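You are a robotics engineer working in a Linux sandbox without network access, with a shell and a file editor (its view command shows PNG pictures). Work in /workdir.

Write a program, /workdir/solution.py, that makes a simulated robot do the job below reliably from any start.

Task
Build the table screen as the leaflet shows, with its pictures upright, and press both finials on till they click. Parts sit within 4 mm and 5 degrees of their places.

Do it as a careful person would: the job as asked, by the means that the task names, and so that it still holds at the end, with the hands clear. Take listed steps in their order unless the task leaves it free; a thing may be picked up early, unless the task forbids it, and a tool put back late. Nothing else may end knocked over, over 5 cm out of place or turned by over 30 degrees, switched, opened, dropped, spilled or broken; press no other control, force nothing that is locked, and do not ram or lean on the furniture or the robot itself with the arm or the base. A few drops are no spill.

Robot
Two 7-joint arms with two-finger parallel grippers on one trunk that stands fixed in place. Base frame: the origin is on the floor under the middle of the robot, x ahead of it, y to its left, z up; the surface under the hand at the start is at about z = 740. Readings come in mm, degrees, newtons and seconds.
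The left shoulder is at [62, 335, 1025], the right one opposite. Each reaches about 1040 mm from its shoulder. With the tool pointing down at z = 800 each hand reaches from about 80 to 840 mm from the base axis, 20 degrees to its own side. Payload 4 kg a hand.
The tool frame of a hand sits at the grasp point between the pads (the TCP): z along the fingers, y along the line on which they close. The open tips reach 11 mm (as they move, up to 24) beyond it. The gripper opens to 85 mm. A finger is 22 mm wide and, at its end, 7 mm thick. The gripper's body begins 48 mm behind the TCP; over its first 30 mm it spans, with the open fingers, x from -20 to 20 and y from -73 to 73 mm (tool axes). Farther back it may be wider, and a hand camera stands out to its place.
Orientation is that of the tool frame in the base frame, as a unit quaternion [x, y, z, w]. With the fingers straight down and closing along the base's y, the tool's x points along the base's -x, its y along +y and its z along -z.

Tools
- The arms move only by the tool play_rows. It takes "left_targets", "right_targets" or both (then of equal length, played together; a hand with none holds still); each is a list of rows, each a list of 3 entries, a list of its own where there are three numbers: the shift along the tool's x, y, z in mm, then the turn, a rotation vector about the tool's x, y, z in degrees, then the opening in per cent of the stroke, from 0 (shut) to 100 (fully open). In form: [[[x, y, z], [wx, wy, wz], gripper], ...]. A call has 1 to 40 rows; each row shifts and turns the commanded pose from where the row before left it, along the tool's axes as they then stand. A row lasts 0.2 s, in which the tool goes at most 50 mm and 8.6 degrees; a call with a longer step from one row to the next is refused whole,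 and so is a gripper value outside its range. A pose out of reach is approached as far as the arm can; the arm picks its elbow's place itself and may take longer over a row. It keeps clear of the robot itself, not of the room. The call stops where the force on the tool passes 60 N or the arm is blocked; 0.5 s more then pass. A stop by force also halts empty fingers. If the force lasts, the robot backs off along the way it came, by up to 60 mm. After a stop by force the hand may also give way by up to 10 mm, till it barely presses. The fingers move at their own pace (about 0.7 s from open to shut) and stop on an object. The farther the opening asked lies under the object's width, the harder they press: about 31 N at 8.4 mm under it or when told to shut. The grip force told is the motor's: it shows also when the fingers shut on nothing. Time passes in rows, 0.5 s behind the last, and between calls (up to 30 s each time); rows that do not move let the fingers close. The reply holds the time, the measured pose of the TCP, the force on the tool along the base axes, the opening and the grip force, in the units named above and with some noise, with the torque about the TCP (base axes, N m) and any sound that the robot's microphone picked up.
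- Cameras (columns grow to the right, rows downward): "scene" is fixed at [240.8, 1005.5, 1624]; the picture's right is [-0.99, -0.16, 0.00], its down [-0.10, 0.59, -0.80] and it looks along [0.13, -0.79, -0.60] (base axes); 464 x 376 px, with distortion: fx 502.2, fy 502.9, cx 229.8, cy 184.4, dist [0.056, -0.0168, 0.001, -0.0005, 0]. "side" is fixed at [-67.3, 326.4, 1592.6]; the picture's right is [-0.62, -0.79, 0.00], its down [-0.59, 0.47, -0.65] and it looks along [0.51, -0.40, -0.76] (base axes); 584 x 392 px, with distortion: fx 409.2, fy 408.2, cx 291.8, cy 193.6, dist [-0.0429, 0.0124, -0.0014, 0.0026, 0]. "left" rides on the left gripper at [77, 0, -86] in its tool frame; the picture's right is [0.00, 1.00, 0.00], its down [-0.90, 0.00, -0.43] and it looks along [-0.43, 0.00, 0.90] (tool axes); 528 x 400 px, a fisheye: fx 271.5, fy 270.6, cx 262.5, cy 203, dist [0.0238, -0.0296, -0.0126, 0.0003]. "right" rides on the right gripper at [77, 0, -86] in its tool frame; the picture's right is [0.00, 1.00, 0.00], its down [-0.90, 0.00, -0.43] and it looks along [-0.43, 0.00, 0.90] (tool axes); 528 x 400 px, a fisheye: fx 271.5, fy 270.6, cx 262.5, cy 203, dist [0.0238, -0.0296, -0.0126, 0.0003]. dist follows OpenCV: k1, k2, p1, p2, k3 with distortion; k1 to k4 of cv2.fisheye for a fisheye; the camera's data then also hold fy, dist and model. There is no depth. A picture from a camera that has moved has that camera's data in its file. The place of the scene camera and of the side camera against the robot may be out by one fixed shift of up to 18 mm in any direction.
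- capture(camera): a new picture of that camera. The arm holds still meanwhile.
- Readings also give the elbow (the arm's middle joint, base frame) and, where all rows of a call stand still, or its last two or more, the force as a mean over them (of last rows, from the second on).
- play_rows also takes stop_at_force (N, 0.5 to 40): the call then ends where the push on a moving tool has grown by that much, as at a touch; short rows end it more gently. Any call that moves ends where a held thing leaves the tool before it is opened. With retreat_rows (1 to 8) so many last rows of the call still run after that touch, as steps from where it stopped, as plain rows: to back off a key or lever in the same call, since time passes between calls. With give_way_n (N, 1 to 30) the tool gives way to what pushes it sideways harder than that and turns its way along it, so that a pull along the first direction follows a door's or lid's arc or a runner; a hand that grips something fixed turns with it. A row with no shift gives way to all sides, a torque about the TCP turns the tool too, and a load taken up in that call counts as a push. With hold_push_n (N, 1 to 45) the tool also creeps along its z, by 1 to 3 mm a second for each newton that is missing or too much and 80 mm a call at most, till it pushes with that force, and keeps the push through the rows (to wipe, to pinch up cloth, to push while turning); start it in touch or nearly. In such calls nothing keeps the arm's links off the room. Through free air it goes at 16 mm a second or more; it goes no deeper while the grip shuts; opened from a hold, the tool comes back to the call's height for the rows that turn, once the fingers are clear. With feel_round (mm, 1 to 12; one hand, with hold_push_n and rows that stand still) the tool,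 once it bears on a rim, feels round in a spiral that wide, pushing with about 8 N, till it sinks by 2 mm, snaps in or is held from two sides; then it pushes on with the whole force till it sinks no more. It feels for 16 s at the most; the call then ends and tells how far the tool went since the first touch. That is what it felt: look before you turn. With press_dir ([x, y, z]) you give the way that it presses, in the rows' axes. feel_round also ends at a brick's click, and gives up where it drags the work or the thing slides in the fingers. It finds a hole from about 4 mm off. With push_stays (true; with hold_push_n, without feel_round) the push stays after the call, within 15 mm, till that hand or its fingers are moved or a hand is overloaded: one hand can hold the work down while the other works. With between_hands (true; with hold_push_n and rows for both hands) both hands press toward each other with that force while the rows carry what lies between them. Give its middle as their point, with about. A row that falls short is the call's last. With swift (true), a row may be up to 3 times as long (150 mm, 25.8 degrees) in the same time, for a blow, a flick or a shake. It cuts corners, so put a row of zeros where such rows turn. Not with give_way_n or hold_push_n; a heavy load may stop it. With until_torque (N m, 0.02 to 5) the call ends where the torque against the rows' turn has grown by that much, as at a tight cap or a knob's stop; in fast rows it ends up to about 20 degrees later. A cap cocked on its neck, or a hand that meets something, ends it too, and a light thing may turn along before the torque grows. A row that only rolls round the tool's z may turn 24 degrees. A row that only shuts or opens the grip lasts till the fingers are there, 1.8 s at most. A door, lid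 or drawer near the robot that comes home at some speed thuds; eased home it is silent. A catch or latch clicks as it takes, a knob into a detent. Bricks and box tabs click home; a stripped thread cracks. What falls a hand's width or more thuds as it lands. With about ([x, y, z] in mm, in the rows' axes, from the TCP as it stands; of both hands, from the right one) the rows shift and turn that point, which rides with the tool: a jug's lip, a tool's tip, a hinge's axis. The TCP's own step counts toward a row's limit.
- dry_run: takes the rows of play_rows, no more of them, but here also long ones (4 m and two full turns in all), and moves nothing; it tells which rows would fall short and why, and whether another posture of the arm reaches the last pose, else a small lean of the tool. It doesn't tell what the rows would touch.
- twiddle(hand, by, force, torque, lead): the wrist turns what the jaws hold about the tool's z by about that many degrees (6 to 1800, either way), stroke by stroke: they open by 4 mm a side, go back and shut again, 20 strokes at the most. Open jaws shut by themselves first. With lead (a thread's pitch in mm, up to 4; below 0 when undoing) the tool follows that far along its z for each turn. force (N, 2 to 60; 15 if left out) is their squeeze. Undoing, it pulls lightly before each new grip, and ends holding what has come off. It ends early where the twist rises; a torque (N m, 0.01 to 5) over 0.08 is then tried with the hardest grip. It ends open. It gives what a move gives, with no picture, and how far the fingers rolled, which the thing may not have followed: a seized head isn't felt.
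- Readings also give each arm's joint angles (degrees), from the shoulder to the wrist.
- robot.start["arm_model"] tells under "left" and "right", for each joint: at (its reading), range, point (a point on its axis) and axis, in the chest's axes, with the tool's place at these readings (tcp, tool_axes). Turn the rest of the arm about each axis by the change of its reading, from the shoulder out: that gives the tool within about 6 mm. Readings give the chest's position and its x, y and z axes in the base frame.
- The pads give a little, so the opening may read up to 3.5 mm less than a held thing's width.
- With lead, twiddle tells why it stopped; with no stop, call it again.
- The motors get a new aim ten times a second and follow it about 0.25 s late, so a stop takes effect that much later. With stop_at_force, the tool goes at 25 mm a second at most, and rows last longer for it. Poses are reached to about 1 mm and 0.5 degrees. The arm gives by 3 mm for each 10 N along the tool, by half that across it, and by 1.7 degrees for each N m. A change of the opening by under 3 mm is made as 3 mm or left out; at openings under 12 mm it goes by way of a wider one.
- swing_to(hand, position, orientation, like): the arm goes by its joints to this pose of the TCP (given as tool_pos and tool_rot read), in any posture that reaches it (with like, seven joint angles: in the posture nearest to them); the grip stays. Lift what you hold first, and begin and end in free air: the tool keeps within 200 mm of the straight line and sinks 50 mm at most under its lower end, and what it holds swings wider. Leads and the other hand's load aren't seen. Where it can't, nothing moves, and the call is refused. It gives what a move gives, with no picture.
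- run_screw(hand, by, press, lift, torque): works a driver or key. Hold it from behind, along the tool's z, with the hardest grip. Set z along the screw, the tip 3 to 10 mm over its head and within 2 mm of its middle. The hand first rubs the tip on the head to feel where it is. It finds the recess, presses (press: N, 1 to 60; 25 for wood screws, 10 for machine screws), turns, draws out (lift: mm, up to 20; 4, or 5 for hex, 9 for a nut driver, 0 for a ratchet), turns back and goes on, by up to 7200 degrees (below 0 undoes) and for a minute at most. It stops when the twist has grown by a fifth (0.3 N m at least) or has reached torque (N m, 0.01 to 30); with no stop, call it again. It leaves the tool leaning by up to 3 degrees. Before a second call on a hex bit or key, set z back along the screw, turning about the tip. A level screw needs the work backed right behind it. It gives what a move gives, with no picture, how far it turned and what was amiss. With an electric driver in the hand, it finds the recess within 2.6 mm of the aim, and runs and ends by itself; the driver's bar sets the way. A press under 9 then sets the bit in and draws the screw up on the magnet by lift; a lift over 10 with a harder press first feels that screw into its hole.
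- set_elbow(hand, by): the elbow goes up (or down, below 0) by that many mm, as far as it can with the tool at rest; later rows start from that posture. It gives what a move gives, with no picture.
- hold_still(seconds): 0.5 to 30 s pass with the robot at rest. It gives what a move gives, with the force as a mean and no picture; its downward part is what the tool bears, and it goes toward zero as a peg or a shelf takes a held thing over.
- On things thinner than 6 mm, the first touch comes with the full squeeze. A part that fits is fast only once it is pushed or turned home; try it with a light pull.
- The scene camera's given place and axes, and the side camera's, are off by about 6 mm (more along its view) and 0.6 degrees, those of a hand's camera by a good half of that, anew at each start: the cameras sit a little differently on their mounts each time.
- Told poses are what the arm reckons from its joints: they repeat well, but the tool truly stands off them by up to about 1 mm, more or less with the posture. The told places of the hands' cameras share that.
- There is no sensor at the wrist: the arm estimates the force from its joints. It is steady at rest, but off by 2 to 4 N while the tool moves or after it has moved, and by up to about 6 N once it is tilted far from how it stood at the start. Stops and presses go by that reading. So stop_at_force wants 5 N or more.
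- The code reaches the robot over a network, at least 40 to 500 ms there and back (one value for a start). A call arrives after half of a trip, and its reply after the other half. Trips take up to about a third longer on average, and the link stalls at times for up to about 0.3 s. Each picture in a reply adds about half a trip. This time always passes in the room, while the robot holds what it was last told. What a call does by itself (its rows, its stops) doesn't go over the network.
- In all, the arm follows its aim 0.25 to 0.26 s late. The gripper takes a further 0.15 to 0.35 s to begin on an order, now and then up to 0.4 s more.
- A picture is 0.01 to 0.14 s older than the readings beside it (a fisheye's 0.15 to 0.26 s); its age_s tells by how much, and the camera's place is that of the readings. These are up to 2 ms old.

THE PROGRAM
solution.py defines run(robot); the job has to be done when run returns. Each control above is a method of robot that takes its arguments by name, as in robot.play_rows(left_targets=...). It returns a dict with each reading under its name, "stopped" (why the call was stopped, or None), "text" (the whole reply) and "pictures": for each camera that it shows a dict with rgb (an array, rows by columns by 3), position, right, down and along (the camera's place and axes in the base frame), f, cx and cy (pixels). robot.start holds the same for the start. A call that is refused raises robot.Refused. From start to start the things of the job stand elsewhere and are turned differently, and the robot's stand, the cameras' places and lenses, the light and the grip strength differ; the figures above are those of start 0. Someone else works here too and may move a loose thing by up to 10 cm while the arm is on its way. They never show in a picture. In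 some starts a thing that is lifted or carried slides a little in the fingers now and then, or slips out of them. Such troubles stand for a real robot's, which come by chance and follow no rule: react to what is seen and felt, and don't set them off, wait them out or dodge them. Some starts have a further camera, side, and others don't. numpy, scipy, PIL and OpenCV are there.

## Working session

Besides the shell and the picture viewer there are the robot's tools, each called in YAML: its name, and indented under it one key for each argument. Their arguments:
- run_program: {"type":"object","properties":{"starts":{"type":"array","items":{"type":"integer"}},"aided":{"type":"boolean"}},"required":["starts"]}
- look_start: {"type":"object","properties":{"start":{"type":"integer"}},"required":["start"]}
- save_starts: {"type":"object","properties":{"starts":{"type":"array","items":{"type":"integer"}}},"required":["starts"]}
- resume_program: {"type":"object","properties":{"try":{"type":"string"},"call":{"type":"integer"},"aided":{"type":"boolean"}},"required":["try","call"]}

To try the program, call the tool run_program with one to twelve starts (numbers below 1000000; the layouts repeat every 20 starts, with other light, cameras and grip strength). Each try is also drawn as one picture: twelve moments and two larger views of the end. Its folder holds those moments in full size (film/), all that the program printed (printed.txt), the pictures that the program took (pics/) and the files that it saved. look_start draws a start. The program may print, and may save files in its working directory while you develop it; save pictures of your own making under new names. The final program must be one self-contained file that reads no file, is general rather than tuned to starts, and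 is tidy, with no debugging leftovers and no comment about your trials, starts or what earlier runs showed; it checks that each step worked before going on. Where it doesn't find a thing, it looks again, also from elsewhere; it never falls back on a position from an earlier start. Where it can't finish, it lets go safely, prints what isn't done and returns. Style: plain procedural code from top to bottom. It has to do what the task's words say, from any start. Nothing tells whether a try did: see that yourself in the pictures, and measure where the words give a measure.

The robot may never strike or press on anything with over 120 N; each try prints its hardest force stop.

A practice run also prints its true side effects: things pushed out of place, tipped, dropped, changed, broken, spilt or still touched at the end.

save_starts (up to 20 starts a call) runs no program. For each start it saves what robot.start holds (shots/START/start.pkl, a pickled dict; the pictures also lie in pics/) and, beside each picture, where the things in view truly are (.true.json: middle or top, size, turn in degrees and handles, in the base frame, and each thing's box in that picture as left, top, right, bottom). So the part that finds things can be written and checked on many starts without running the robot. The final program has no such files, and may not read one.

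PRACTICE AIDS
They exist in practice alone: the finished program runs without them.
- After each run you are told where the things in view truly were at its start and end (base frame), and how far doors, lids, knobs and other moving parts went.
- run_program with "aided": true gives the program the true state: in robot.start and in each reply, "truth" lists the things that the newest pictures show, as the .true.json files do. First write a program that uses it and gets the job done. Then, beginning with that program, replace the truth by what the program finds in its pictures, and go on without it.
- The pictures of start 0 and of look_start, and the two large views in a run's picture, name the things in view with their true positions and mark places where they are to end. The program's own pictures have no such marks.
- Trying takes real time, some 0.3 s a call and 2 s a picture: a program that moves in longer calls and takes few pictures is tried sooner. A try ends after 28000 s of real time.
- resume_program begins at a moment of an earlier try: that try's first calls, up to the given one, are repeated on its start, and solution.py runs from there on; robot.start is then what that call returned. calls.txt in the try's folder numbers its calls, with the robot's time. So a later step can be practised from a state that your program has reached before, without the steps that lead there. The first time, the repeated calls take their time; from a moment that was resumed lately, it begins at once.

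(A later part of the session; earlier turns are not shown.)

```bash
cd /workdir; python3 - <<'E'
import re
p='src/c_motion.py'; s=open(p).read()
old=s[s.index("def obstacles(hand):"):s.index("def clearance(item, others):")]
new='''def arm_parts(hand):
    return limbs(hand, arms[hand]["joints"]) + [hand_at(where(hand), arms[hand]["width"])]


def obstacles(hand):
    """What this hand may run into: the things about, and the other arm with its load."""
    return things_about(arms[hand]["held"]) + arm_parts(OTHER[hand])


'''
s=s.replace(old,new)
old=s[s.index("def travel(robot"):s.index("def park(robot")]
new='''def travel(robot, hand, goal, then=()):
    """Goes to a pose by the lowest clear way, if there is one: back along the fingers if need be, up, a swing,
    down. The arm ends in a posture that suits the poses that are to follow. Tells whether it went."""
    arm, others = arms[hand], obstacles(hand)
    margins = [min(15, clearance_along(hand, [pose], others) - 2) for pose in (aimed(hand), goal)]
    if margins[1] < 0 or clearance_along(hand, [goal, *then], arm_parts(OTHER[hand])) < 15:
        return False
    ends = sorted(postures(hand, [goal, *then], others),
                  key=lambda joints: abs(joints - arm["joints"]).sum() + 1.5 * abs(joints[2]))
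    for back in (0, 60, 120):
        start = aimed(hand) @ shift(z=-back)
        if clearance_along(hand, line(aimed(hand), start, 4), others) < margins[0]:
            break
        for height in np.arange(min(start[2, 3], goal[2, 3]), 1250, 30):
            tops = [shift(z=max(0, height - pose[2, 3])) @ pose for pose in (start, goal)]
            first = solve(hand, tops[0], arm["joints"])
            if first is None or (abs(first) > arm["range"][:, 1] - 1).any() or any(
                    clearance_along(hand, line(pose, top, 6), others) < margin
                    for pose, top, margin in zip((start, goal), tops, margins)):
                break
            for end in ends[:4]:
                second = solve(hand, tops[1], end)
                if comfortable(hand, second, others, 3) and swing_is_clear(hand, first, second, others):
                    go(robot, hand, start)
                    go(robot, hand, tops[0])
                    swing(robot, hand, tops[1], second)
                    go(robot, hand, goal)
                    return True
    return False


'''
s=s.replace(old,new)
s=s.replace('''    """A straight move that has to arrive."""
    reply''','''    """A straight move that has to arrive."""
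    if max(gap(aimed(hand), goal)) < 0.05:
        return
    reply''')
open(p,'w').write(s)
E
python3 -c "
import pickle,numpy as np
L=pickle.load(open('/workdir/runs/008_start0/log.pkl','rb'));print(L[0][2]['arm_model']['left']['range'])"
(timeout 560 python3 tools/mock.py 0 1 2 3 4 5 6 7 8 9 > /tmp/m1.txt 2>&1 &  timeout 560 python3 tools/mock.py 10 11 12 13 14 15 16 17 18 19 > /tmp/m2.txt 2>&1; wait); cat /tmp/m1.txt /tmp/m2.txt
```

```text
[[-175.0, 175.0], [-126.0, 126.0], [-175.0, 175.0], [2.0, 145.0], [-175.0, 175.0], [-117.0, 117.0], [-175.0, 175.0]]
0 there is no way to take the finial cpu 51 sim 556 calls 201 swings 44 bra:r0/2 bra:r0/2 bra:r0/2 bra:r0/2 pos:r0/3 pos:r0/2 nar:l8/3 mid:l8/2 plu:l0/2 top:l0/2 fin:r90/3
      !!IK trouble left [-30.38  32.36   0.   145.02 -56.3   83.   177.73] [-30.38  26.02   0.   143.9  -55.77  87.17 171.52]
      !!IK trouble left [ -30.38   38.88    0.    145.59  -57.24   79.1  -176.26] [-30.38  32.36   0.   145.02 -56.3   83.   177.73]
      !!IK trouble left [ -30.38   45.39    0.    145.61  -58.48   75.63 -170.6 ] [ -30.38   38.88    0.    145.59  -57.24   79.1  -176.26]
      !!IK trouble left [ -30.38   51.72    0.    145.05  -59.89   72.67 -165.44] [ -30.38   45.39    0.    145.61  -58.48   75.63 -170.6 ]
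1 the left hand has no clear way out cpu 73 sim 534 calls 189 swings 44 bra:r0/2 bra:r0/3 bra:r0/2 bra:r0/2 pos:r0/2 pos:r0/2 nar:l8/3 mid:l8/2 plu:l0/3 top:l8/2
2 the right hand has no clear way cpu 46 sim 505 calls 185 swings 43 bra:r0/2 bra:r0/2 bra:r0/2 bra:r0/2 pos:r0/3 pos:r0/2 nar:l8/3 mid:l8/2 plu:l0/2 top:l0/2
3 the right hand has no clear way cpu 37 sim 500 calls 190 swings 46 bra:r0/2 bra:r0/3 bra:r0/3 bra:r0/3 pos:r0/2 pos:r0/3 nar:l8/3 mid:l8/2 plu:l0/2 top:l0/2
4 the right hand has no clear way cpu 14 sim 239 calls 92 swings 25 bra:r0/2 bra:r0/2 bra:r0/2 bra:r0/2
5 the left hand finds no place to watch from cpu 24 sim 159 calls 57 swings 18 bra:r0/2 bra:r0/3
6 there is no way to take the finial cpu 42 sim 523 calls 185 swings 43 bra:r0/2 bra:r0/3 bra:r0/3 bra:r0/3 pos:r0/2 pos:r0/3 nar:l8/3 mid:l8/2 plu:l0/2 top:l0/2
7 there is no way to take the middle rail cpu 22 sim 385 calls 132 swings 33 bra:r0/2 bra:r0/3 bra:r0/2 bra:r0/3 pos:r0/3 pos:r0/2 nar:l8/3
8 the left hand finds no place to watch from cpu 17 sim 177 calls 56 swings 19 bra:r0/2 bra:r0/3
9 the right hand has no clear way cpu 73 sim 650 calls 227 swings 51 bra:r0/2 bra:r0/3 bra:r0/2 bra:r0/2 pos:r0/3 pos:r0/2 nar:l8/3 mid:l8/2 plu:l0/3 top:l0/2 fin:r90/4
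10 the right hand finds no place to watch from cpu 53 sim 456 calls 169 swings 38 bra:r0/2 bra:r0/2 bra:r0/2 bra:r0/2 pos:r0/3 pos:r0/2 nar:l8/3 mid:l8/2
11 the left hand finds no place to watch from cpu 20 sim 152 calls 57 swings 18 bra:r0/2 bra:r0/3
12 the left hand has no clear way out cpu 40 sim 447 calls 161 swings 38 bra:r0/2 bra:r0/3 bra:r0/2 bra:r0/3 pos:r0/3 pos:r0/2 nar:l8/3 mid:l8/2
13 the right hand has no clear way cpu 2 sim 119 calls 39 swings 14 bra:r0/2
14 the left hand finds no place to watch from cpu 20 sim 194 calls 60 swings 19 bra:r0/2 bra:r0/3
15 there is no way to take the finial cpu 60 sim 606 calls 210 swings 48 bra:r0/2 bra:r0/3 bra:r0/2 bra:r0/3 pos:r0/3 pos:r0/2 nar:l8/3 mid:l0/3 plu:l0/2 top:l0/2 fin:r75/4
16 there is no way to take the finial cpu 61 sim 596 calls 207 swings 49 bra:r0/2 bra:r0/3 bra:r0/2 bra:r0/3 pos:r0/3 pos:r0/2 nar:l8/3 mid:l8/2 plu:l0/4 top:l0/2 fin:r90/4
17 the left hand finds no place to watch from cpu 12 sim 125 calls 41 swings 14 bra:r0/2
18 the left hand finds no place to watch from cpu 20 sim 192 calls 57 swings 18 bra:r0/2 bra:r0/3
      !!IK trouble left [-11.33  32.43   0.   145.69 -89.39  81.58 178.08] [-11.33  25.98   0.   144.56 -88.28  81.74 170.41]
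      !!IK trouble left [ -11.33   39.06    0.    146.27  -90.46   81.57 -174.64] [-11.33  32.43   0.   145.69 -89.39  81.58 178.08]
      !!IK trouble left [ -11.33   45.67    0.    146.27  -91.43   81.68 -167.96] [ -11.33   39.06    0.    146.27  -90.46   81.57 -174.64]
      !!IK trouble left [ -11.32   52.08    0.    145.69  -92.28   81.87 -162.07] [ -11.33   45.67    0.    146.27  -91.43   81.68 -167.96]
19 the right hand has no clear way cpu 34 sim 522 calls 181 swings 44 bra:r0/2 bra:r0/2 bra:r0/3 bra:r0/2 pos:r0/2 pos:r0/3 nar:l8/3 mid:l8/2 plu:l0/2 top:l0/2
```

```bash
cd /workdir; cat > tools/plan.py <<'E'
"""top/side drawings of the planner's scene"""
from dbg import *
from scipy.spatial import ConvexHull
COL={1:(140,60,40),2:(220,200,160),3:(220,180,40),4:(30,30,30),5:(110,110,110),6:(40,110,120),7:(240,240,240),8:(120,140,220),0:(200,200,200)}
def plot(m,extra=(),k=0.6):
    items=[i for i in m.scene if i['kind'] not in('table','unseen things')]+m.arm_parts('left')+m.arm_parts('right')
    out=[]
    for ax,rng in (((1,0),((700,-700),(900,-50))),((1,2),((700,-700),(1500,700)))):
        W,H=(int(abs(r[0]-r[1])*k) for r in rng); im=Image.new('RGB',(W,H),(255,255,255)); d=ImageDraw.Draw(im,'RGBA')
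        for it,al in [(i,150) for i in items]+[(i,0) for i in extra]:
            for so in it['shape']['solids']:
                p=m.carry(it['pose'],so['corners']); p=np.c_[(rng[0][0]-p[:,ax[0]])*k,(rng[1][0]-p[:,ax[1]])*k]
                try: p=p[ConvexHull(p).vertices]
                except Exception: continue
                d.polygon([tuple(x) for x in p],fill=COL[so['stuff']]+(al,),outline=(0,0,0,120) if al else (255,0,0,255))
        out.append(im)
    W=Image.new('RGB',(out[0].width,out[0].height+out[1].height)); W.paste(out[0],(0,0)); W.paste(out[1],(0,out[0].height)); return W
E
cat > /tmp/d2.py <<'E'
import sys; sys.path.insert(0,'/workdir/tools')
from mock import *
from plan import plot
ims=[]
for s in sys.argv[1:]:
    m,r=trial(int(s)); ims.append(plot(m,k=.45)); print([m.arms[h]['joints'] for h in m.HANDS])
pack(ims,width=1900)
E
python3 /tmp/d2.py 13 17 8 4 5 11
```

```text
13 the right hand has no clear way cpu 2 sim 119 calls 39 swings 14 bra:r0/2
[array([-0.17,  7.59,  0.  , 82.9 , -0.  , 89.51, 80.19]), array([-0.24,  7.55,  0.  , 82.95, -0.  , 89.49, 80.21])]
17 the left hand finds no place to watch from cpu 12 sim 125 calls 41 swings 14 bra:r0/2
[array([-0.18,  7.57,  0.  , 82.93,  0.  , 89.5 , 80.2 ]), array([39.3 , 38.55,  0.  , 87.01, -0.01, 54.44, 44.68])]
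8 the left hand finds no place to watch from cpu 19 sim 177 calls 56 swings 19 bra:r0/2 bra:r0/3
[array([-0.2 ,  7.6 ,  0.  , 82.88,  0.  , 89.52, 80.2 ]), array([ 35.48,  51.69, -25.  ,  64.7 ,  20.99,  67.78,  46.15])]
4 the right hand has no clear way cpu 14 sim 239 calls 92 swings 25 bra:r0/2 bra:r0/2 bra:r0/2 bra:r0/2
[array([20.89,  7.52, 25.  , 83.51, -3.18, 89.67, 83.96]), array([-0.23,  7.58,  0.  , 82.91, -0.01, 89.5 , 80.2 ])]
5 the left hand finds no place to watch from cpu 25 sim 159 calls 57 swings 18 bra:r0/2 bra:r0/3
[array([-39.42,  12.41, -50.  ,  81.63,   9.47,  90.33,  70.15]), array([ 22.32,  54.01, -25.  ,  59.57,  21.28,  70.45,  59.93])]
11 the left hand finds no place to watch from cpu 19 sim 152 calls 57 swings 18 bra:r0/2 bra:r0/3
[array([-0.2 ,  7.62,  0.  , 82.85, -0.01, 89.52, 80.22]), array([37.28, 50.32,  0.  , 62.61,  0.01, 67.07, 67.69])]
```

View /workdir/v/a.png

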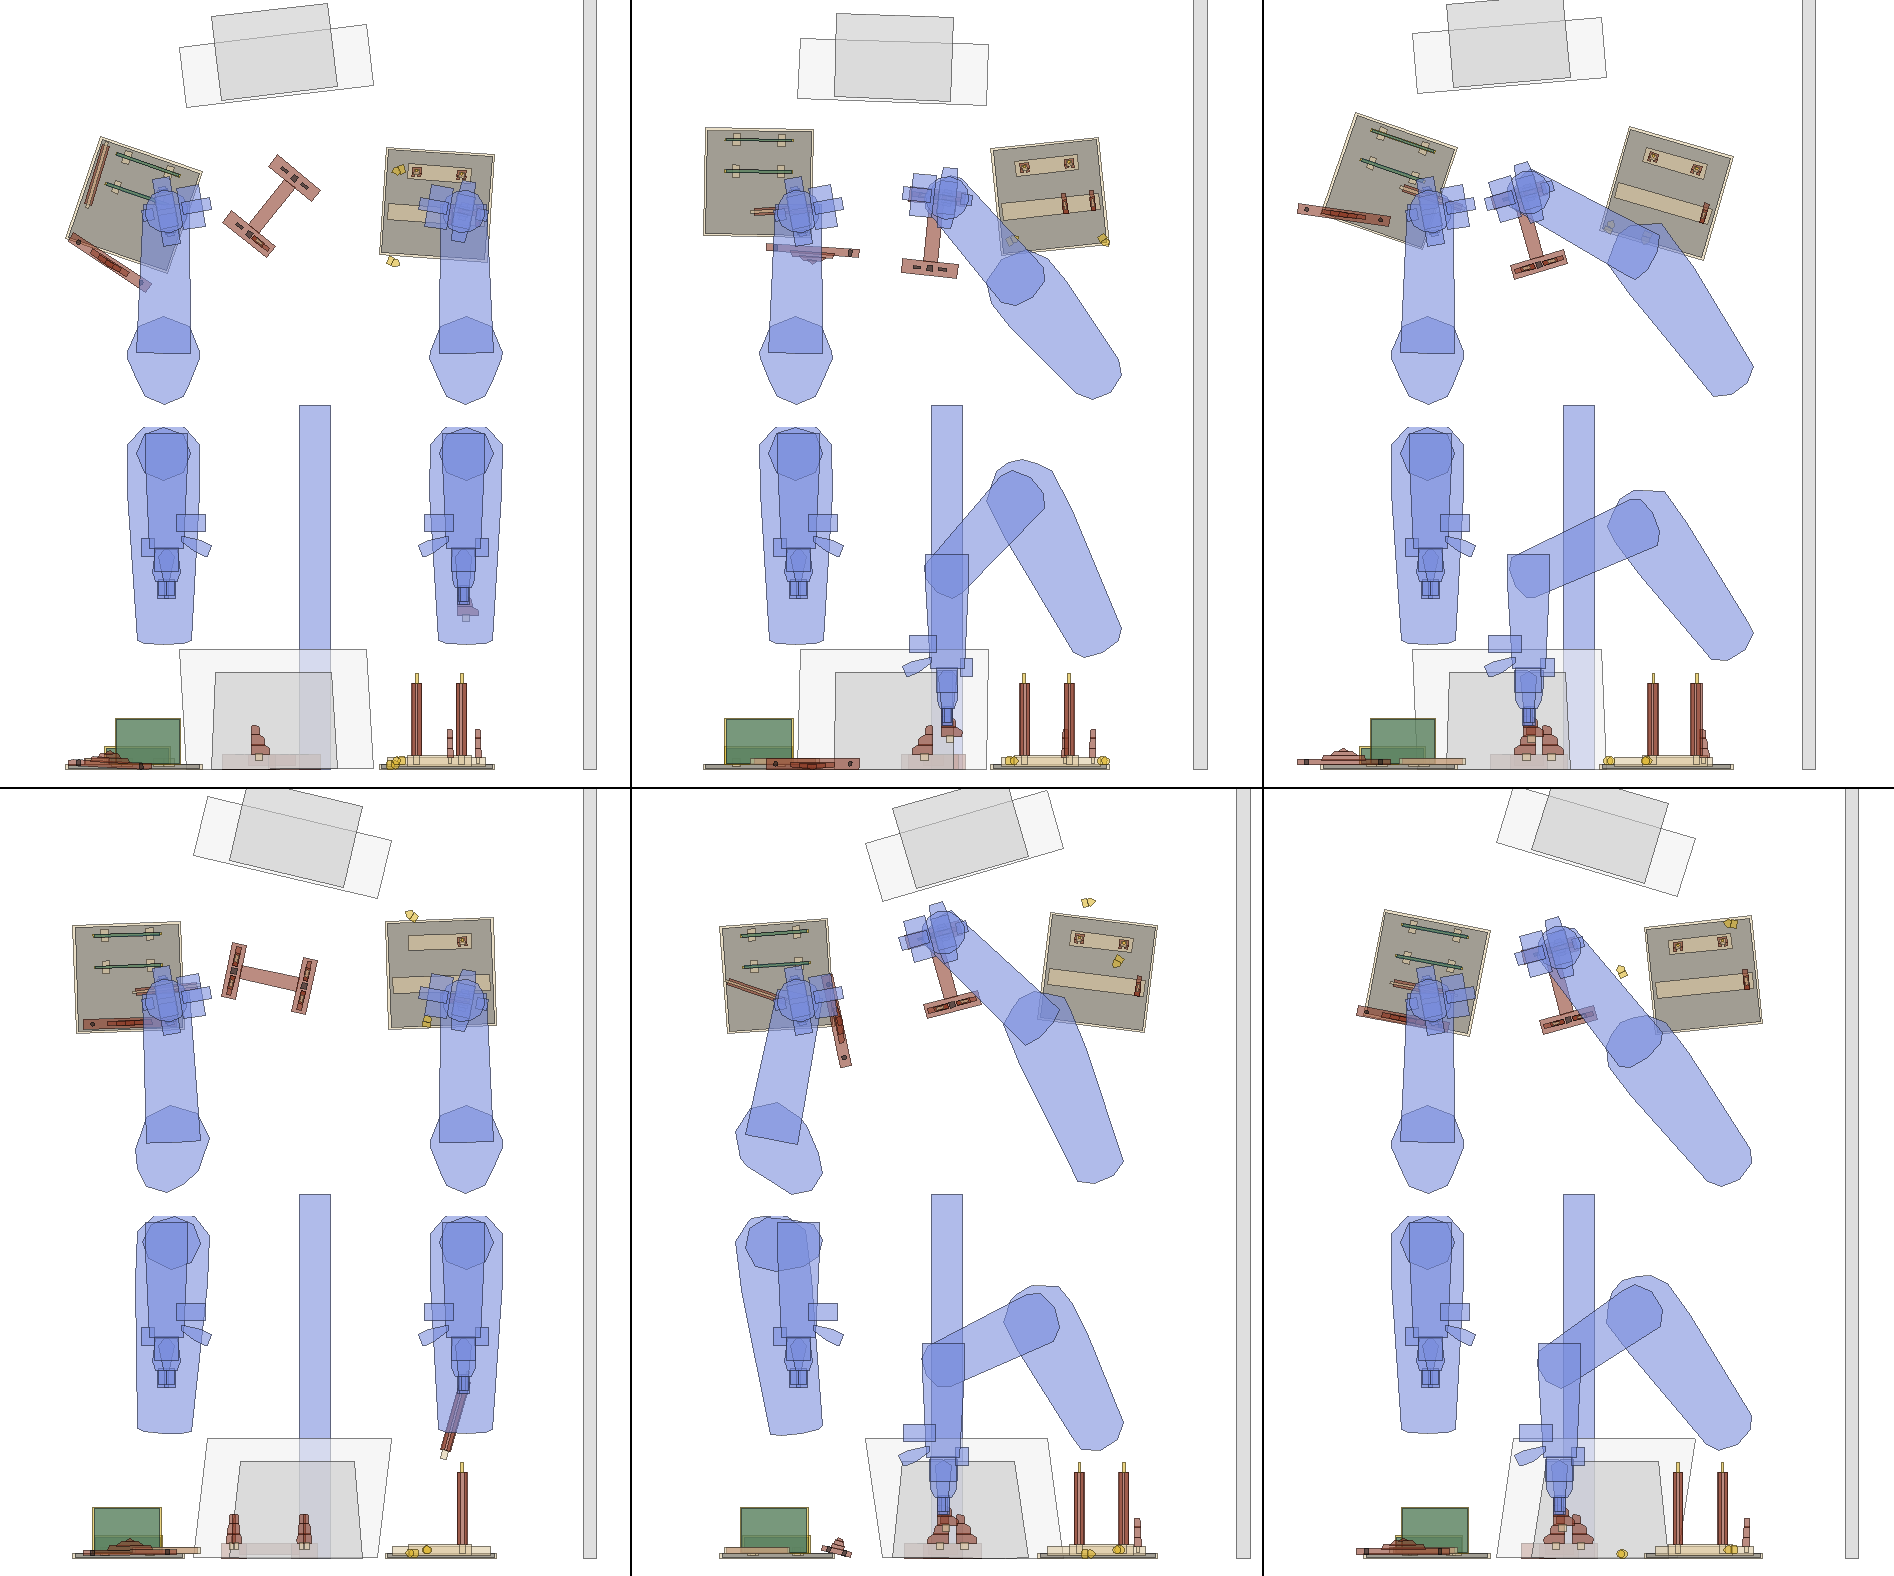

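```bash
cd /workdir; cat > /tmp/d3.py <<'E'
import sys; sys.path.insert(0,'/workdir/tools')
import mock
from mock import *
def explain(m,hand,goal,then):
    start=m.aimed(hand); others=m.obstacles(hand); arm=m.arms[hand]
    print(hand,'goal',goal[:3,3],'z',goal[:3,2],'margins',[round(m.clearance_along(hand,[p],others),1) for p in (start,goal)],m.clearance_along(hand,[goal,*then],m.arm_parts(m.OTHER[hand])),'q',arm['joints'])
    ends=list(m.postures(hand,[goal,*then],others)); print(np.array(ends))
    for height in np.arange(min(start[2,3],goal[2,3]),1250,60):
        tops=[m.shift(z=max(0,height-p[2,3]))@p for p in (start,goal)]
        first=m.solve(hand,tops[0],arm['joints'])
        print(round(height),[round(m.clearance_along(hand,m.line(p,t,6),others),1) for p,t in zip((start,goal),tops)],first,end=' ')
        if first is None: print(); continue
        for end in ends[:1]:
            second=m.solve(hand,tops[1],end)
            if second is None: continue
            count = int(abs(second - first).max() / 5) + 2
            steps = [first + (second - first) * i / count for i in range(count + 1)]
            path = [m.forward(hand, joints)[0] for joints in steps]
            points = np.array(path)[:, :3, 3]
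            straight = np.linspace(points[0], points[-1], 20)
            print('   ',m.comfortable(hand,second,others,3),np.array([np.linalg.norm(points[:, None] - straight, axis=2).min(1).max(),points[:, 2].min() - straight[:, 2].min(),m.clearance_along(hand, path[1:-1], others),min(m.clearance(limb, others) for joints in steps[2:-1:2] for limb in m.limbs(hand, joints))]),end='')
        print()
om=mock.module
def module():
    m=om(); t=m.travel; m.last=[]
    def travel(robot,hand,goal,then=()):
        ok=t(robot,hand,goal,then)
        if not ok: m.last.append((hand,goal,then))
        return ok
    m.travel=travel; return m
mock.module=module
if __name__=='__main__':
  for s in sys.argv[1:]:
    m,r=trial(int(s))
    if m.last: explain(m,*m.last[-1])
E
python3 /tmp/d3.py 13 4 17
```

```text
13 the right hand has no clear way cpu 2 sim 119 calls 39 swings 14 bra:r0/2
right goal [393.99 163.83 861.55] z [ 0.  0. -1.] margins [60.0, np.float64(17.0)] 11.477349897958696 q [-0.24  7.55  0.   82.95 -0.   89.49 80.21]
[[  44.07   50.68  -25.     66.93   20.9    66.59  161.81]
 [  34.53   57.47  -50.     66.39   42.33   73.62  149.42]
 [  78.42   54.75   50.     68.94  -40.76   73.51 -159.22]
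 [  29.06   68.19  -75.     66.08   64.02   86.03  139.65]
 [  29.06   68.19  -75.     66.08 -115.98  -86.03  -40.35]]
862 [60.0, np.float64(17.0)] [-0.24  7.55  0.   82.95 -0.   89.49 80.21]     True [93.35  0.   20.67 52.09]
922 [60.0, np.float64(9.6)] [-0.24  7.55  0.   82.95 -0.   89.49 80.21]     True [86.28  0.   23.42 45.95]
982 [60.0, np.float64(11.2)] [-0.24  7.55  0.   82.95 -0.   89.49 80.21]     True [81.19  0.   25.71 50.98]
1042 [60.0, np.float64(9.6)] [-0.24  7.55  0.   82.95 -0.   89.49 80.21]     True [79.17  0.   25.55 50.66]
1102 [60.0, np.float64(8.1)] [-0.24  7.55  0.   82.95 -0.   89.49 80.21]     True [82.86  0.   21.03 51.09]
1162 [60.0, np.float64(4.7)] [-0.24  7.75  0.   76.91 -0.   95.34 80.21] 
1222 [60.0, np.float64(4.7)] [ -0.24   9.41   0.    63.81  -0.   106.79  80.21] 
4 the right hand has no clear way cpu 15 sim 239 calls 92 swings 25 bra:r0/2 bra:r0/2 bra:r0/2 bra:r0/2
right goal [ 492.85  180.84 1033.93] z [ 0.27 -0.06 -0.96] margins [60.0, np.float64(-15.0)] -14.972255962238123 q [-0.23  7.58  0.   82.91 -0.01 89.5  80.2 ]
[]
1034 [60.0, np.float64(-15.0)] [-0.23  7.58  0.   82.91 -0.01 89.5  80.2 ] 
1094 [60.0, np.float64(-13.8)] [-0.23  7.58  0.   82.91 -0.01 89.5  80.2 ] 
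1154 [60.0, np.float64(-12.6)] [-0.23  7.69  0.   78.36 -0.01 93.94 80.2 ] 
1214 [60.0, np.float64(-11.4)] [ -0.23   9.12   0.    65.58  -0.01 105.3   80.2 ] 
17 the left hand finds no place to watch from cpu 13 sim 125 calls 41 swings 14 bra:r0/2
left goal [363.23 -31.35 827.06] z [ 0.9   0.22 -0.38] margins [60.0, np.float64(30.8)] 42.852345952349765 q [-0.18  7.57  0.   82.93  0.   89.5  80.2 ]
[[ 69.59  61.6  -25.   107.72 -95.69 -90.56  10.81]]
827 [60.0, np.float64(30.8)] [-0.18  7.57  0.   82.93  0.   89.5  80.2 ]     True [294.47 -12.78  -8.74 -44.53]
887 [60.0, np.float64(20.2)] [-0.18  7.57  0.   82.93  0.   89.5  80.2 ]     True [283.91 -10.98 -12.37 -42.18]
947 [60.0, np.float64(9.5)] [-0.18  7.57  0.   82.93  0.   89.5  80.2 ]     True [278.84  -6.93  -8.55 -31.32]
1007 [60.0, np.float64(10.1)] [-0.18  7.57  0.   82.93  0.   89.5  80.2 ]     True [279.17  -2.56  -9.34 -21.72]
1067 [60.0, np.float64(9.5)] [-0.18  7.57  0.   82.93  0.   89.5  80.2 ]     True [281.96   0.    -9.42  -7.47]
1127 [60.0, np.float64(1.2)] [-0.18  7.57  0.   82.93  0.   89.5  80.2 ]     True [286.2   -2.93 -28.39   5.91]
1187 [60.0, np.float64(-13.0)] [ -0.17   8.25   0.    71.63   0.   100.12  80.2 ]     True [316.39  -4.97 -12.62   0.68]
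1247 [60.0, np.float64(-9.9)] [ -0.18  10.77   0.    57.12  -0.   112.11  80.2 ]     True [349.39  -4.25  -5.82   8.68]
```

```bash
cd /workdir; python3 - <<'E'
p='src/c_motion.py'; s=open(p).read()
old=s[s.index("def swing(robot"):s.index("def look(robot")]
new='''def joint_path(first, second):
    return np.linspace(first, second, int(abs(second - first).max() / 5) + 3)


def swing(robot, hand, first, second, goal):
    """Goes by the joints, in two halves if the tool would stray far from the straight line."""
    arm, steps = arms[hand], joint_path(first, second)
    points = np.array([forward(hand, joints)[0][:3, 3] for joints in steps])
    straight = np.linspace(points[0], points[-1], 20)
    if np.linalg.norm(points[:, None] - straight, axis=2).min(1).max() > 150 or points[:, 2].min() < straight[:, 2].min() - 30:
        halfway = (first + second) / 2
        swing(robot, hand, first, halfway, forward(hand, halfway)[0])
        swing(robot, hand, halfway, second, goal)
        return
    goal = shift(*arm["bias"]) @ goal
    reply = robot.swing_to(hand=hand, position=goal[:3, 3].tolist(), like=second.tolist(),
                           orientation=Rotation.from_matrix(goal[:3, :3]).as_quat().tolist())
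    arm["aim"] = goal
    after_move(hand, reply)
    if gap(arm["pose"], goal)[0] > 8:
        raise Trouble(f"the {hand} arm's swing ended early: {reply['stopped']}")


def swing_is_clear(hand, first, second, others):
    steps = joint_path(first, second)[1:-1]
    steps = steps[np.argsort(np.arange(len(steps)) % 5, kind="stable")]
    return all(clearance_along(hand, [forward(hand, joints)[0]], others) > 18
               and all(clearance(limb, others) > 8 for limb in limbs(hand, joints)) for joints in steps)


def line_is_clear(hand, first, second, others, margin):
    """Whether the arm can go straight from one pose to another, in a posture like its present one."""
    poses = line(first, second, int(gap(first, second)[0] / 25) + 1)
    return clearance_along(hand, poses, others) >= margin


def within_range(hand, joints):
    limits = arms[hand]["range"]
    return joints is not None and (joints > limits[:, 0] + 1).all() and (joints < limits[:, 1] - 1).all()


def ways_to(hand, goal, then):
    """Clear ways to a pose, the lowest first: back along the fingers if need be, up, a swing, down.
    The arm ends in a posture that suits the poses that are to follow."""
    arm, others = arms[hand], obstacles(hand)
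    margins = [min(15, clearance_along(hand, [pose], others) - 2) for pose in (aimed(hand), goal)]
    if margins[1] < 0 or clearance_along(hand, [goal, *then], arm_parts(OTHER[hand])) < 15:
        return
    ends = sorted(postures(hand, [goal, *then], others),
                  key=lambda joints: abs(joints - arm["joints"]).sum() + 1.5 * abs(joints[2]))[:4]
    for back in (0, 60, 120) if ends else ():
        start = aimed(hand) @ shift(z=-back)
        if not (within_range(hand, solve(hand, start, arm["joints"]))
                and line_is_clear(hand, aimed(hand), start, others, margins[0])):
            return
        tops = [start, goal]
        for height in np.arange(min(start[2, 3], goal[2, 3]), 1250, 40):
            for i, pose in enumerate((start, goal)):
                higher = shift(z=max(0, height - pose[2, 3])) @ pose
                if line_is_clear(hand, tops[i], higher, others, margins[i]) and within_range(
                        hand, solve(hand, higher, ends[0] if i else arm["joints"])):
                    tops[i] = higher
            first = solve(hand, tops[0], arm["joints"])
            for end in ends:
                second = solve(hand, tops[1], end)
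                if comfortable(hand, second, others, 3) and swing_is_clear(hand, first, second, others):
                    yield start, tops, first, second


def travel(robot, hand, goal, then=()):
    """Goes to a pose if there is a clear way. Tells whether it went."""
    way = next(ways_to(hand, goal, then), None)
    if way is None:
        return False
    start, tops, first, second = way
    go(robot, hand, start)
    go(robot, hand, tops[0])
    try:
        swing(robot, hand, first, second, tops[1])
    except robot.Refused:
        return False
    go(robot, hand, goal)
    return True


def park(robot, hand, wanted=()):
    """Takes the hand up to its own side, away from the poses that the other one wants."""
    side = 1 if hand == "left" else -1
    for x, y, z in ((430, 480, 1100), (400, 350, 1100), (300, 380, 1050), (520, 330, 1180), (500, 200, 1180)):
        for yaw in (100, 180, 0):
            pose = tool_at(x, side * y, z, side * yaw)
            if clearance_along(hand, [pose], [hand_at(one, 85) for one in wanted]) > 40 and (
                    max(gap(aimed(hand), pose)) < 3 or travel(robot, hand, pose)):
                return
    raise Trouble(f"the {hand} hand has no clear way out")


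def reach(robot, hand, goal, then=()):
    """Travels to a pose; if need be the other hand makes way, and this one goes by way of its own side."""
    if travel(robot, hand, goal, then):
        return
    park(robot, OTHER[hand], [goal, *then])
    if travel(robot, hand, goal, then):
        return
    park(robot, hand)
    if not travel(robot, hand, goal, then):
        raise Trouble(f"the {hand} hand has no clear way")


'''
s=s.replace(old,new); open(p,'w').write(s)
p='src/f_building.py'; s=open(p).read()
s=s.replace("if tried == 4:","if tried == 10:")
open(p,'w').write(s)
E
cat > tools/mockall.sh <<'E'
#!/bin/bash
cd /workdir; export OMP_NUM_THREADS=1 OPENBLAS_NUM_THREADS=1
echo ${@:-$(seq 0 19)} | tr ' ' '\n' | xargs -P 2 -n 1 python3 tools/mock.py 2>&1
E
chmod +x tools/mockall.sh; timeout 575 tools/mockall.sh
```

```text
0 there is no way to take the finial cpu 37 sim 562 calls 202 swings 46 bra:r0/2 bra:r0/2 bra:r0/2 bra:r0/2 pos:r0/3 pos:r0/2 nar:l8/3 mid:l8/2 plu:l0/2 top:l0/2 fin:r90/4
      !!IK trouble left [-30.38  30.99   0.   144.82 -56.15  83.87 176.42] [-30.38  24.54   0.   143.55 -55.71  88.2  170.01]
      !!IK trouble left [ -30.38   37.66    0.    145.53  -57.04   79.8  -177.36] [-30.38  30.99   0.   144.82 -56.15  83.87 176.42]
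      !!IK trouble left [ -30.38   44.36    0.    145.64  -58.26   76.15 -171.48] [ -30.38   37.66    0.    145.53  -57.04   79.8  -177.36]
      !!IK trouble left [ -30.38   50.89    0.    145.16  -59.69   73.03 -166.1 ] [ -30.38   44.36    0.    145.64  -58.26   76.15 -171.48]
1 ok cpu 67 sim 645 calls 229 swings 60 bra:r0/3 bra:r0/3 bra:r0/2 bra:r0/2 pos:r0/2 pos:r0/2 nar:l8/3 mid:l8/2 plu:l0/3 top:l8/2 fin:l90/4 fin:r90/5
2 ok cpu 36 sim 602 calls 220 swings 55 bra:r0/2 bra:r0/2 bra:r0/2 bra:r0/2 pos:r0/3 pos:r0/2 nar:l8/3 mid:l8/2 plu:l0/2 top:l0/2 fin:r90/4 fin:r90/4
3 ok cpu 32 sim 597 calls 229 swings 63 bra:r0/2 bra:r0/3 bra:r0/3 bra:r0/3 pos:r0/2 pos:r0/3 nar:l8/3 mid:l8/2 plu:l0/2 top:l0/2 fin:r90/4 fin:r90/6
4 there is no way to take the finial cpu 40 sim 569 calls 210 swings 46 bra:r0/2 bra:r0/2 bra:r0/2 bra:r0/2 pos:r16/3 pos:r0/2 nar:l8/3 mid:l8/2 plu:l0/3 top:l0/3 fin:r90/3
6 there is no way to take the finial cpu 31 sim 528 calls 182 swings 43 bra:r0/2 bra:r0/3 bra:r0/3 bra:r0/3 pos:r0/2 pos:r0/3 nar:l8/3 mid:l8/2 plu:l0/2 top:l0/2
5 ok cpu 49 sim 620 calls 229 swings 60 bra:r0/2 bra:r0/3 bra:r0/4 bra:r0/3 pos:r0/3 pos:r0/3 nar:l8/3 mid:l8/2 plu:l0/2 top:l0/2 fin:r90/4 fin:r90/4
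      !!IK trouble left [  -5.43   46.33   25.    131.9   -74.27   99.92 -179.51] [  -5.31   51.75   25.    131.47  -75.26  100.22 -174.75]
      !!IK trouble left [ -5.42  40.93  25.   131.85 -73.48  99.83 175.25] [  -5.43   46.33   25.    131.9   -74.27   99.92 -179.51]
7 there is no way to take the middle rail cpu 19 sim 409 calls 140 swings 35 bra:r0/2 bra:r0/3 bra:r0/3 bra:r0/3 pos:r0/3 pos:r0/3 nar:l8/3
8 ok cpu 40 sim 633 calls 223 swings 60 bra:r0/2 bra:r0/4 bra:r0/3 bra:r0/3 pos:r0/2 pos:r0/3 nar:l8/3 mid:l8/2 plu:l0/2 top:l0/2 fin:r90/4 fin:r90/4
9 ok cpu 37 sim 665 calls 241 swings 59 bra:r0/2 bra:r0/3 bra:r0/2 bra:r0/2 pos:r0/3 pos:r0/2 nar:l8/3 mid:l8/3 plu:l0/2 top:l0/2 fin:r90/3 fin:r90/5
10 the right hand has no clear way cpu 38 sim 616 calls 227 swings 53 bra:r0/2 bra:r0/2 bra:r0/2 bra:r0/2 pos:r0/3 pos:r0/2 nar:l8/3 mid:l8/2 plu:l0/3 top:l0/3 fin:r90/4
      !!IK trouble left [-21.92  44.66   0.   130.98 -92.44  81.34 175.73] [-21.92  39.65   0.   130.99 -91.66  81.16 170.66]
      !!IK trouble left [ -21.91   49.69    0.    130.53  -93.12   81.56 -179.65] [-21.92  44.66   0.   130.98 -92.44  81.34 175.73]
      !!IK trouble left [ -21.91   54.67    0.    129.64  -93.72   81.81 -175.53] [ -21.91   49.69    0.    130.53  -93.12   81.56 -179.65]
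      !!IK trouble left [ -42.65   57.65    0.    126.16  -72.93   80.41 -176.19] [ -42.65   61.65    0.    124.88  -73.39   79.63 -173.56]
      !!IK trouble left [ -42.66   53.58    0.    127.15  -72.46   81.33 -179.17] [ -42.65   57.65    0.    126.16  -72.93   80.41 -176.19]
      !!IK trouble left [-42.66  49.46   0.   127.84 -71.99  82.38 177.53] [ -42.66   53.58    0.    127.15  -72.46   81.33 -179.17]
11 there is no way to take the finial cpu 40 sim 543 calls 201 swings 49 bra:r0/2 bra:r0/3 bra:r0/2 bra:r0/3 pos:r0/3 pos:r0/3 nar:l8/3 mid:l8/2 plu:l0/2 top:l0/2 fin:r90/4
      !!IK trouble left [ -32.32   57.65    0.    145.2   -81.99   77.41 -157.08] [ -32.32   63.58    0.    143.57  -82.97   76.85 -152.71]
      !!IK trouble left [ -32.33   51.29    0.    146.29  -80.86   78.19 -162.41] [ -32.32   57.65    0.    145.2   -81.99   77.41 -157.08]
      !!IK trouble left [ -32.33   44.6     0.    146.79  -79.64   79.24 -168.64] [ -32.33   51.29    0.    146.29  -80.86   78.19 -162.41]
      !!IK trouble left [ -32.33   37.72    0.    146.67  -78.41   80.58 -175.61] [ -32.33   44.6     0.    146.79  -79.64   79.24 -168.64]
      !!IK trouble left [-32.33  30.85   0.   145.94 -77.28  82.18 176.88] [ -32.33   37.72    0.    146.67  -78.41   80.58 -175.61]
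12 there is no way to take the top rail cpu 35 sim 501 calls 176 swings 47 bra:r0/2 bra:r0/3 bra:r0/3 bra:r0/4 pos:r0/4 pos:r0/2 nar:l8/3 mid:l8/5 plu:l0/2
13 there is no way to take the finial cpu 43 sim 579 calls 206 swings 51 bra:r0/2 bra:r0/3 bra:r0/2 bra:r0/4 pos:r0/4 pos:r0/2 nar:l8/3 mid:l8/2 plu:l0/2 top:l8/2 fin:r75/4
14 there is no way to take the finial cpu 31 sim 588 calls 206 swings 49 bra:r0/2 bra:r0/3 bra:r0/3 bra:r0/3 pos:r0/2 pos:r8/4 nar:l8/3 mid:l8/2 plu:l0/2 top:l0/3 fin:r90/3
15 there is no way to take the finial cpu 42 sim 606 calls 213 swings 51 bra:r0/2 bra:r0/4 bra:r0/2 bra:r0/4 pos:r0/3 pos:r0/2 nar:l8/3 mid:l0/3 plu:l0/3 top:l0/2 fin:r75/4
16 there is no way to take the finial cpu 37 sim 575 calls 208 swings 52 bra:r0/2 bra:r0/3 bra:r0/3 bra:r0/2 pos:r0/4 pos:r0/3 nar:l8/3 mid:l8/2 plu:l0/2 top:l0/3 fin:r90/4
18 there is no way to take the finial cpu 47 sim 569 calls 200 swings 48 bra:r0/2 bra:r0/3 bra:r0/2 bra:r0/3 pos:r0/2 pos:r0/3 nar:l8/3 mid:l8/2 plu:l0/2 top:l0/2 fin:r90/4
17 there is no way to take the top rail cpu 56 sim 522 calls 177 swings 39 bra:r0/2 bra:r0/2 bra:r0/2 bra:r0/2 pos:r0/2 pos:r0/2 nar:l8/3 mid:l8/3 plu:l0/3
19 ok cpu 42 sim 635 calls 224 swings 59 bra:r0/2 bra:r0/2 bra:r0/3 bra:r0/2 pos:r0/3 pos:r0/5 nar:l8/3 mid:l8/2 plu:l0/2 top:l0/2 fin:r90/4 fin:r75/4
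```

```bash
cd /workdir; python3 -c "
import pickle,numpy as np
L=pickle.load(open('/workdir/runs/008_start0/log.pkl','rb'))
for t in L[0][2]['truth']: print(t)
print([ (e[0], 'truth' in e[2]) for e in L[1:8]])
print(L[2][2]['text'])
"; cat tools/t4.py
```

```text
{'name': 'screen base', 'centre': [389.0, -7.0, 756.0], 'size': [192.0, 124.0, 33.0], 'yaw': -127.0, 'tilt': 0, 'foot_top_z': [740.0, 773.0]}
{'name': 'carved brace', 'centre': [415.0, -182.0, 789.0], 'size': [10.0, 45.0, 77.0], 'yaw': -90.0, 'tilt': 0, 'foot_top_z': [751.0, 828.0]}
{'name': 'carved brace', 'centre': [414.0, -244.0, 789.0], 'size': [10.0, 45.0, 77.0], 'yaw': -90.0, 'tilt': 0, 'foot_top_z': [751.0, 828.0]}
{'name': 'carved brace', 'centre': [414.0, -306.0, 789.0], 'size': [10.0, 45.0, 77.0], 'yaw': -90.0, 'tilt': 0, 'foot_top_z': [751.0, 828.0]}
{'name': 'carved brace', 'centre': [414.0, -368.0, 789.0], 'size': [10.0, 45.0, 77.0], 'yaw': -90.0, 'tilt': 0, 'foot_top_z': [751.0, 828.0]}
{'name': 'grooved post', 'centre': [503.0, -225.0, 851.0], 'size': [20.0, 20.0, 203.0], 'yaw': 180.0, 'tilt': 0, 'foot_top_z': [750.0, 953.0]}
{'name': 'grooved post', 'centre': [502.0, -325.0, 851.0], 'size': [20.0, 20.0, 203.0], 'yaw': 180.0, 'tilt': 0, 'foot_top_z': [750.0, 953.0]}
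{'name': 'narrow panel', 'centre': [466.0, 300.0, 769.0], 'size': [152.0, 6.0, 40.0], 'yaw': -91.0, 'tilt': 0, 'foot_top_z': [749.0, 789.0]}
{'name': 'middle rail', 'centre': [406.0, 301.0, 756.0], 'size': [152.0, 17.0, 14.0], 'yaw': -91.0, 'tilt': 0, 'foot_top_z': [749.0, 763.0]}
{'name': 'plum blossom panel', 'centre': [536.0, 298.0, 801.0], 'size': [152.0, 6.0, 104.0], 'yaw': -91.0, 'tilt': 0, 'foot_top_z': [749.0, 853.0]}
{'name': 'top rail', 'centre': [336.0, 278.0, 767.0], 'size': [206.0, 22.0, 36.0], 'yaw': 69.0, 'tilt': 0, 'foot_top_z': [749.0, 785.0]}
{'name': 'brass finial', 'centre': [340.0, -290.0, 758.0], 'size': [18.0, 18.0, 29.0], 'yaw': 74.0, 'tilt': 90, 'foot_top_z': [749.0, 767.0]}
{'name': 'brass finial', 'centre': [539.0, -268.0, 758.0], 'size': [18.0, 18.0, 29.0], 'yaw': -62.0, 'tilt': 90, 'foot_top_z': [749.0, 767.0]}
{'name': 'post board', 'centre': [433.0, -275.0, 755.0], 'size': [240.0, 240.0, 30.0], 'yaw': -90.0, 'tilt': 0, 'foot_top_z': [740.0, 770.0]}
{'name': 'screen leaflet', 'centre': [776.0, -10.0, 873.0], 'size': [420.0, 193.0, 265.0], 'yaw': -71.0, 'tilt': 0, 'foot_top_z': [740.0, 1005.0]}
[('play_rows', True), ('play_rows', True), ('swing_to', True), ('swing_to', True), ('swing_to', True), ('hold_still', True), ('capture', True)]
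time_s: 2.0
left_tool_pos: [541.5, 47.9, 1110.0]
left_tool_rot: [0.0, 1.0, 0.0, 0.0]
left_ft_force: [0.1, -0.1, 0.1]
left_moment: [0.01, 0.03, 0.0]
left_gripper_width: 85.1
left_grip_force: 0.1
left_joint angles: [26.4, 36.6, -10.0, 43.5, 6.1, 100.2, 146.6]
left_elbow: [287.0, 224.1, 1362.9]
right_tool_pos: [443.9, -312.5, 1077.3]
right_tool_rot: [-0.003, 1.0, -0.002, 0.0]
right_ft_force: [0.1, -0.1, -0.2]
right_moment: [0.04, 0.04, 0.03]
right_gripper_width: 85.1
right_grip_force: 0.0
right_joint angles: [-49.2, 33.2, -87.6, 87.8, 33.3, 90.7, 142.7]
right_elbow: [198.0, -508.0, 1379.9]
right joints allow a turn about the tool's z of: [350.0, -60.0]
chest position: [0.0, 0.0, 1024.8]
chest axes: [[1.0, 0.0, 0.0], [0.0, 1.0, 0.0], [0.0, 0.0, 1.0]]
import sys; sys.path.insert(0,'/workdir/tools')
from dbg import *
m=module(); globals().update({k:v for k,v in m.__dict__.items() if not k.startswith('__')})
NAME={'base':'screen base','brace':'carved brace','post':'grooved post','plum panel':'plum blossom panel','finial':'brass finial','leaflet':'screen leaflet'}
def err(it,truth):
    c=[t for t in truth if t['name']==NAME.get(it['kind'],it['kind'])]
    if not c: return 'no truth'
    p=middle_of(it); t=min(c,key=lambda t:np.linalg.norm(p-t['centre']))
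    ax=it['pose'][:3,2] if it['kind']=='finial' else it['pose'][:3,0]
    per=180 if it['kind'] in ALIKE and it['kind']!='finial' else 360
    off=90 if it['kind'] in('leaflet','post board','panel board','brace') else 0
    return f"{p-t['centre']} yaw {(heading(ax)-t['yaw']-off+per/2)%per-per/2:.1f} tilt {np.degrees(np.arccos(min(1,it['pose'][2,2]))):.0f}/{t['tilt']}"
if __name__=='__main__':
  for s in map(int,sys.argv[1:]):
    L,F,V=load_run(m,rundir(s)); t0=time.time(); scene[:]=[thing('table',shift(z=TABLE))]
    truth=L[0][2]['truth']+[t for v in V for t in v['truth']]
    for v in F: learn_table_looks(v)
    scene.append(find_wall(F[1])); print('start',s,'wall',scene[-1]['pose'][1,3],[arms[h]['table looks'] for h in HANDS])
    if not V: continue
    views=V[:4]+V[7:11]
    scene.append(thing('base',search('base',views,WHOLE_TABLE,1)[0])); print('  cal',np.round(calibrate(views),2))
    for h in HANDS: print('     ',step_between(np.eye(4),arms[h]['lens']))
    for kind in('leaflet','post board','panel board'):
        it=best_match(kind,views,search(kind,views,WHOLE_TABLE,5),RACKS.get(kind,()))
        if it: scene.append(it); print('  ',kind,round(it['share'],2),err(it,truth),round(time.time()-t0,1))
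        else: print('  ',kind,'NOT FOUND')
    sh=calibrate(views); print('  cal',np.round(sh,2),round(time.time()-t0,1))
    for h in HANDS: print('     ',step_between(np.eye(4),arms[h]['lens']),step_between(np.eye(4),inverse(arms[h]['lens']@arms[h]['fingers'])))
    for it in scene[2:]: print('  ',it['kind'],err(it,truth))
    parts=[thing(k,b['pose']@seat) for b in scene if b['kind'] in RACKS for k,seat in RACKS[b['kind']]]; scene.extend(parts)
    for it in parts:
        sh=fit(nearest_views(views,middle_of(it)),[it],scene,[([it],*looseness(it))]); print('  ',it['kind'],round(sh[0],2),err(it,truth))
    for kind in('top rail','middle rail','finial','finial'):
        G=search(kind,views,WHOLE_TABLE,5); it=best_match(kind,views,G)
        if it: scene.append(it); print('  ',kind,len(G),round(it['share'],2),err(it,truth),round(time.time()-t0,1))
        else: print('  ',kind,len(G),'NOT FOUND')
    pickle.dump(([(i['kind'],i['pose']) for i in scene],{h:(arms[h]['lens'],arms[h]['fingers'],arms[h]['table looks']) for h in HANDS}),open(f'/workdir/v/scene{s}.pkl','wb'))
def setup(s,n=None):
    L,F,V=load_run(m,rundir(s)); S,C=pickle.load(open(f'/workdir/v/scene{s}.pkl','rb'))
    for h in HANDS: arms[h]['lens'],arms[h]['fingers'],arms[h]['table looks']=C[h]
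    scene[:]=[thing(*x) for x in S[:n]]
    truth=L[0][2]['truth']+[t for v in V for t in v['truth']]
    return [corrected(v) for v in V[:4]+V[7:11]],truth
```

```bash
cd /workdir; cat > tools/rec.py <<'E'


# ---- practice only: record every reply
import pickle as _pk, time as _tm, traceback as _tb, zlib as _zl, base64 as _b64, copy as _cp
_run = run
_NAME = {'base':'screen base','brace':'carved brace','post':'grooved post','plum panel':'plum blossom panel','finial':'brass finial','leaflet':'screen leaflet'}
class _Rec:
    def __init__(s, r): s._r = r; s.start = r.start; s.Refused = r.Refused; s.log = [('start', {}, r.start)]; s.snaps = []; s.truth = []; s.t = 0
    def __getattr__(s, n):
        def f(**k):
            try: o = getattr(s._r, n)(**k)
            except s.Refused as e: s.log.append((n, k, ('refused', str(e)))); _say('REFUSED', n, e); raise
            s.log.append((n, k, o)); s.t = o.get('time_s', s.t)
            if n == 'capture': s.truth = (o.get('truth') or []) + (s.truth if s.log[-2][0] == 'capture' else [])
            heard = [l for l in o['text'].split('\n') if not l.startswith(('time_s', 'left', 'right', 'chest')) and l.strip()] if n != 'capture' else []
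            if o.get('stopped') or heard: _say('stop:', o.get('stopped'), heard, [o.get(h + '_ft_force') for h in HANDS])
            return o
        return f
def _say(*a): print(f'[{len(_R.log) - 1} t{_R.t:.0f}]', *a)
def _state():
    sc = [{k: v for k, v in i.items() if k != 'shape'} for i in scene]
    ar = {h: dict(a, held=next((n for n, i in enumerate(scene) if i is a['held']), None)) for h, a in arms.items()}
    return _cp.deepcopy((sc, ar))
def _restore(st):
    scene[:] = [dict(i, shape=SHAPES[i['kind']]) for i in st[0]]
    for h, a in st[1].items(): arms[h] = dict(a, held=None if a['held'] is None else scene[a['held']])
def _err(it):
    c = [t for t in _R.truth if t['name'] == _NAME.get(it['kind'], it['kind'])]
    if not c: return ''
    p = middle_of(it); t = min(c, key=lambda t: np.linalg.norm(p - t['centre']))
    ax = it['pose'][:3, 2] if it['kind'] == 'finial' else it['pose'][:3, 0]
    per = 180 if it['kind'] in ALIKE and it['kind'] != 'finial' else 360
    off = 90 if it['kind'] in ('leaflet', 'post board', 'panel board', 'brace') else 0
    return f"E{np.round(p - t['centre'], 1)} y{(heading(ax) - t['yaw'] - off + per / 2) % per - per / 2:.1f} t{np.degrees(np.arccos(min(1, it['pose'][2, 2]))):.1f}/{t['tilt']}"
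def _wrap(name, after=None):
    f = globals().get(name)
    if f is None: return
    def g(robot, *a, **k):
        idx = lambda x: ('item', next((n for n, i in enumerate(scene) if i is x), None)) if isinstance(x, dict) and 'shape' in x else None if callable(x) else x
        _R.snaps.append((name, len(_R.log) - 1, [idx(x) for x in a], _state()))
        old = [x['pose'] if isinstance(x, dict) and 'shape' in x else None for x in a]
        try: r = f(robot, *a, **k)
        except Trouble as e: _say(name, 'TROUBLE', e); raise
        if after: after(r, old, *a)
        return r
    globals()[name] = g
def _after_item(tag):
    def after(r, old, hand, item, *a):
        _say(tag, hand[0], item['kind'], np.round(r if r is not None else 0, 2), round(item.get('share', 0), 2), 'd', np.round(step_between(old[1] @ shift(*item['shape']['middle']), item['pose'] @ shift(*item['shape']['middle'])), 1), _err(item), '| base', _err(the_base()) if tag == 'meas' else '')
    return after
_wrap('measure', _after_item('meas')); _wrap('look_closely', _after_item('close')); _wrap('fit_part')
_wrap('survey', lambda *a: _say('survey', [(i['kind'][:8], round(i.get('share', 0), 2)) for i in scene[3:]]))
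def run(robot):
    global _R
    np.set_printoptions(precision=2, suppress=True, linewidth=250, legacy='1.25')
    r = _R = _Rec(robot); t = _tm.time()
    try:
        if '_RESUME' in globals():
            _restore(_pk.loads(_b64.b64decode(_RESUME))); take_readings(r.hold_still(seconds=0.5)); build(r)
        else: _run(r)
    except Exception: _tb.print_exc(limit=-3)
    finally:
        for e in r.log:
            if isinstance(e[2], dict) and e[0] != 'start':
                for p in e[2].get('pictures', {}).values(): p['rgb'] = None
        _pk.dump(r.log, open('log.pkl', 'wb')); _pk.dump(r.snaps, open('snaps.pkl', 'wb')); print('real', round(_tm.time() - t), 'cpu', round(_tm.process_time()), 'sim', r.t)
E
python3 - <<'E'
p='/workdir/tools/rec.py'; s=open(p).read()
s=s.replace("def _say(*a): print(f'[{len(_R.log) - 1} t{_R.t:.0f}]', *a)","def _say(*a):\n    with open('notes.txt', 'a') as f: print(f'[{len(_R.log) - 1} t{_R.t:.0f}]', *a, file=f)")
open(p,'w').write(s)
E
python3 -c "import numpy; print(numpy.__version__)"; tools/build.sh
```

```text
2.3.5
1467 solution.py
```

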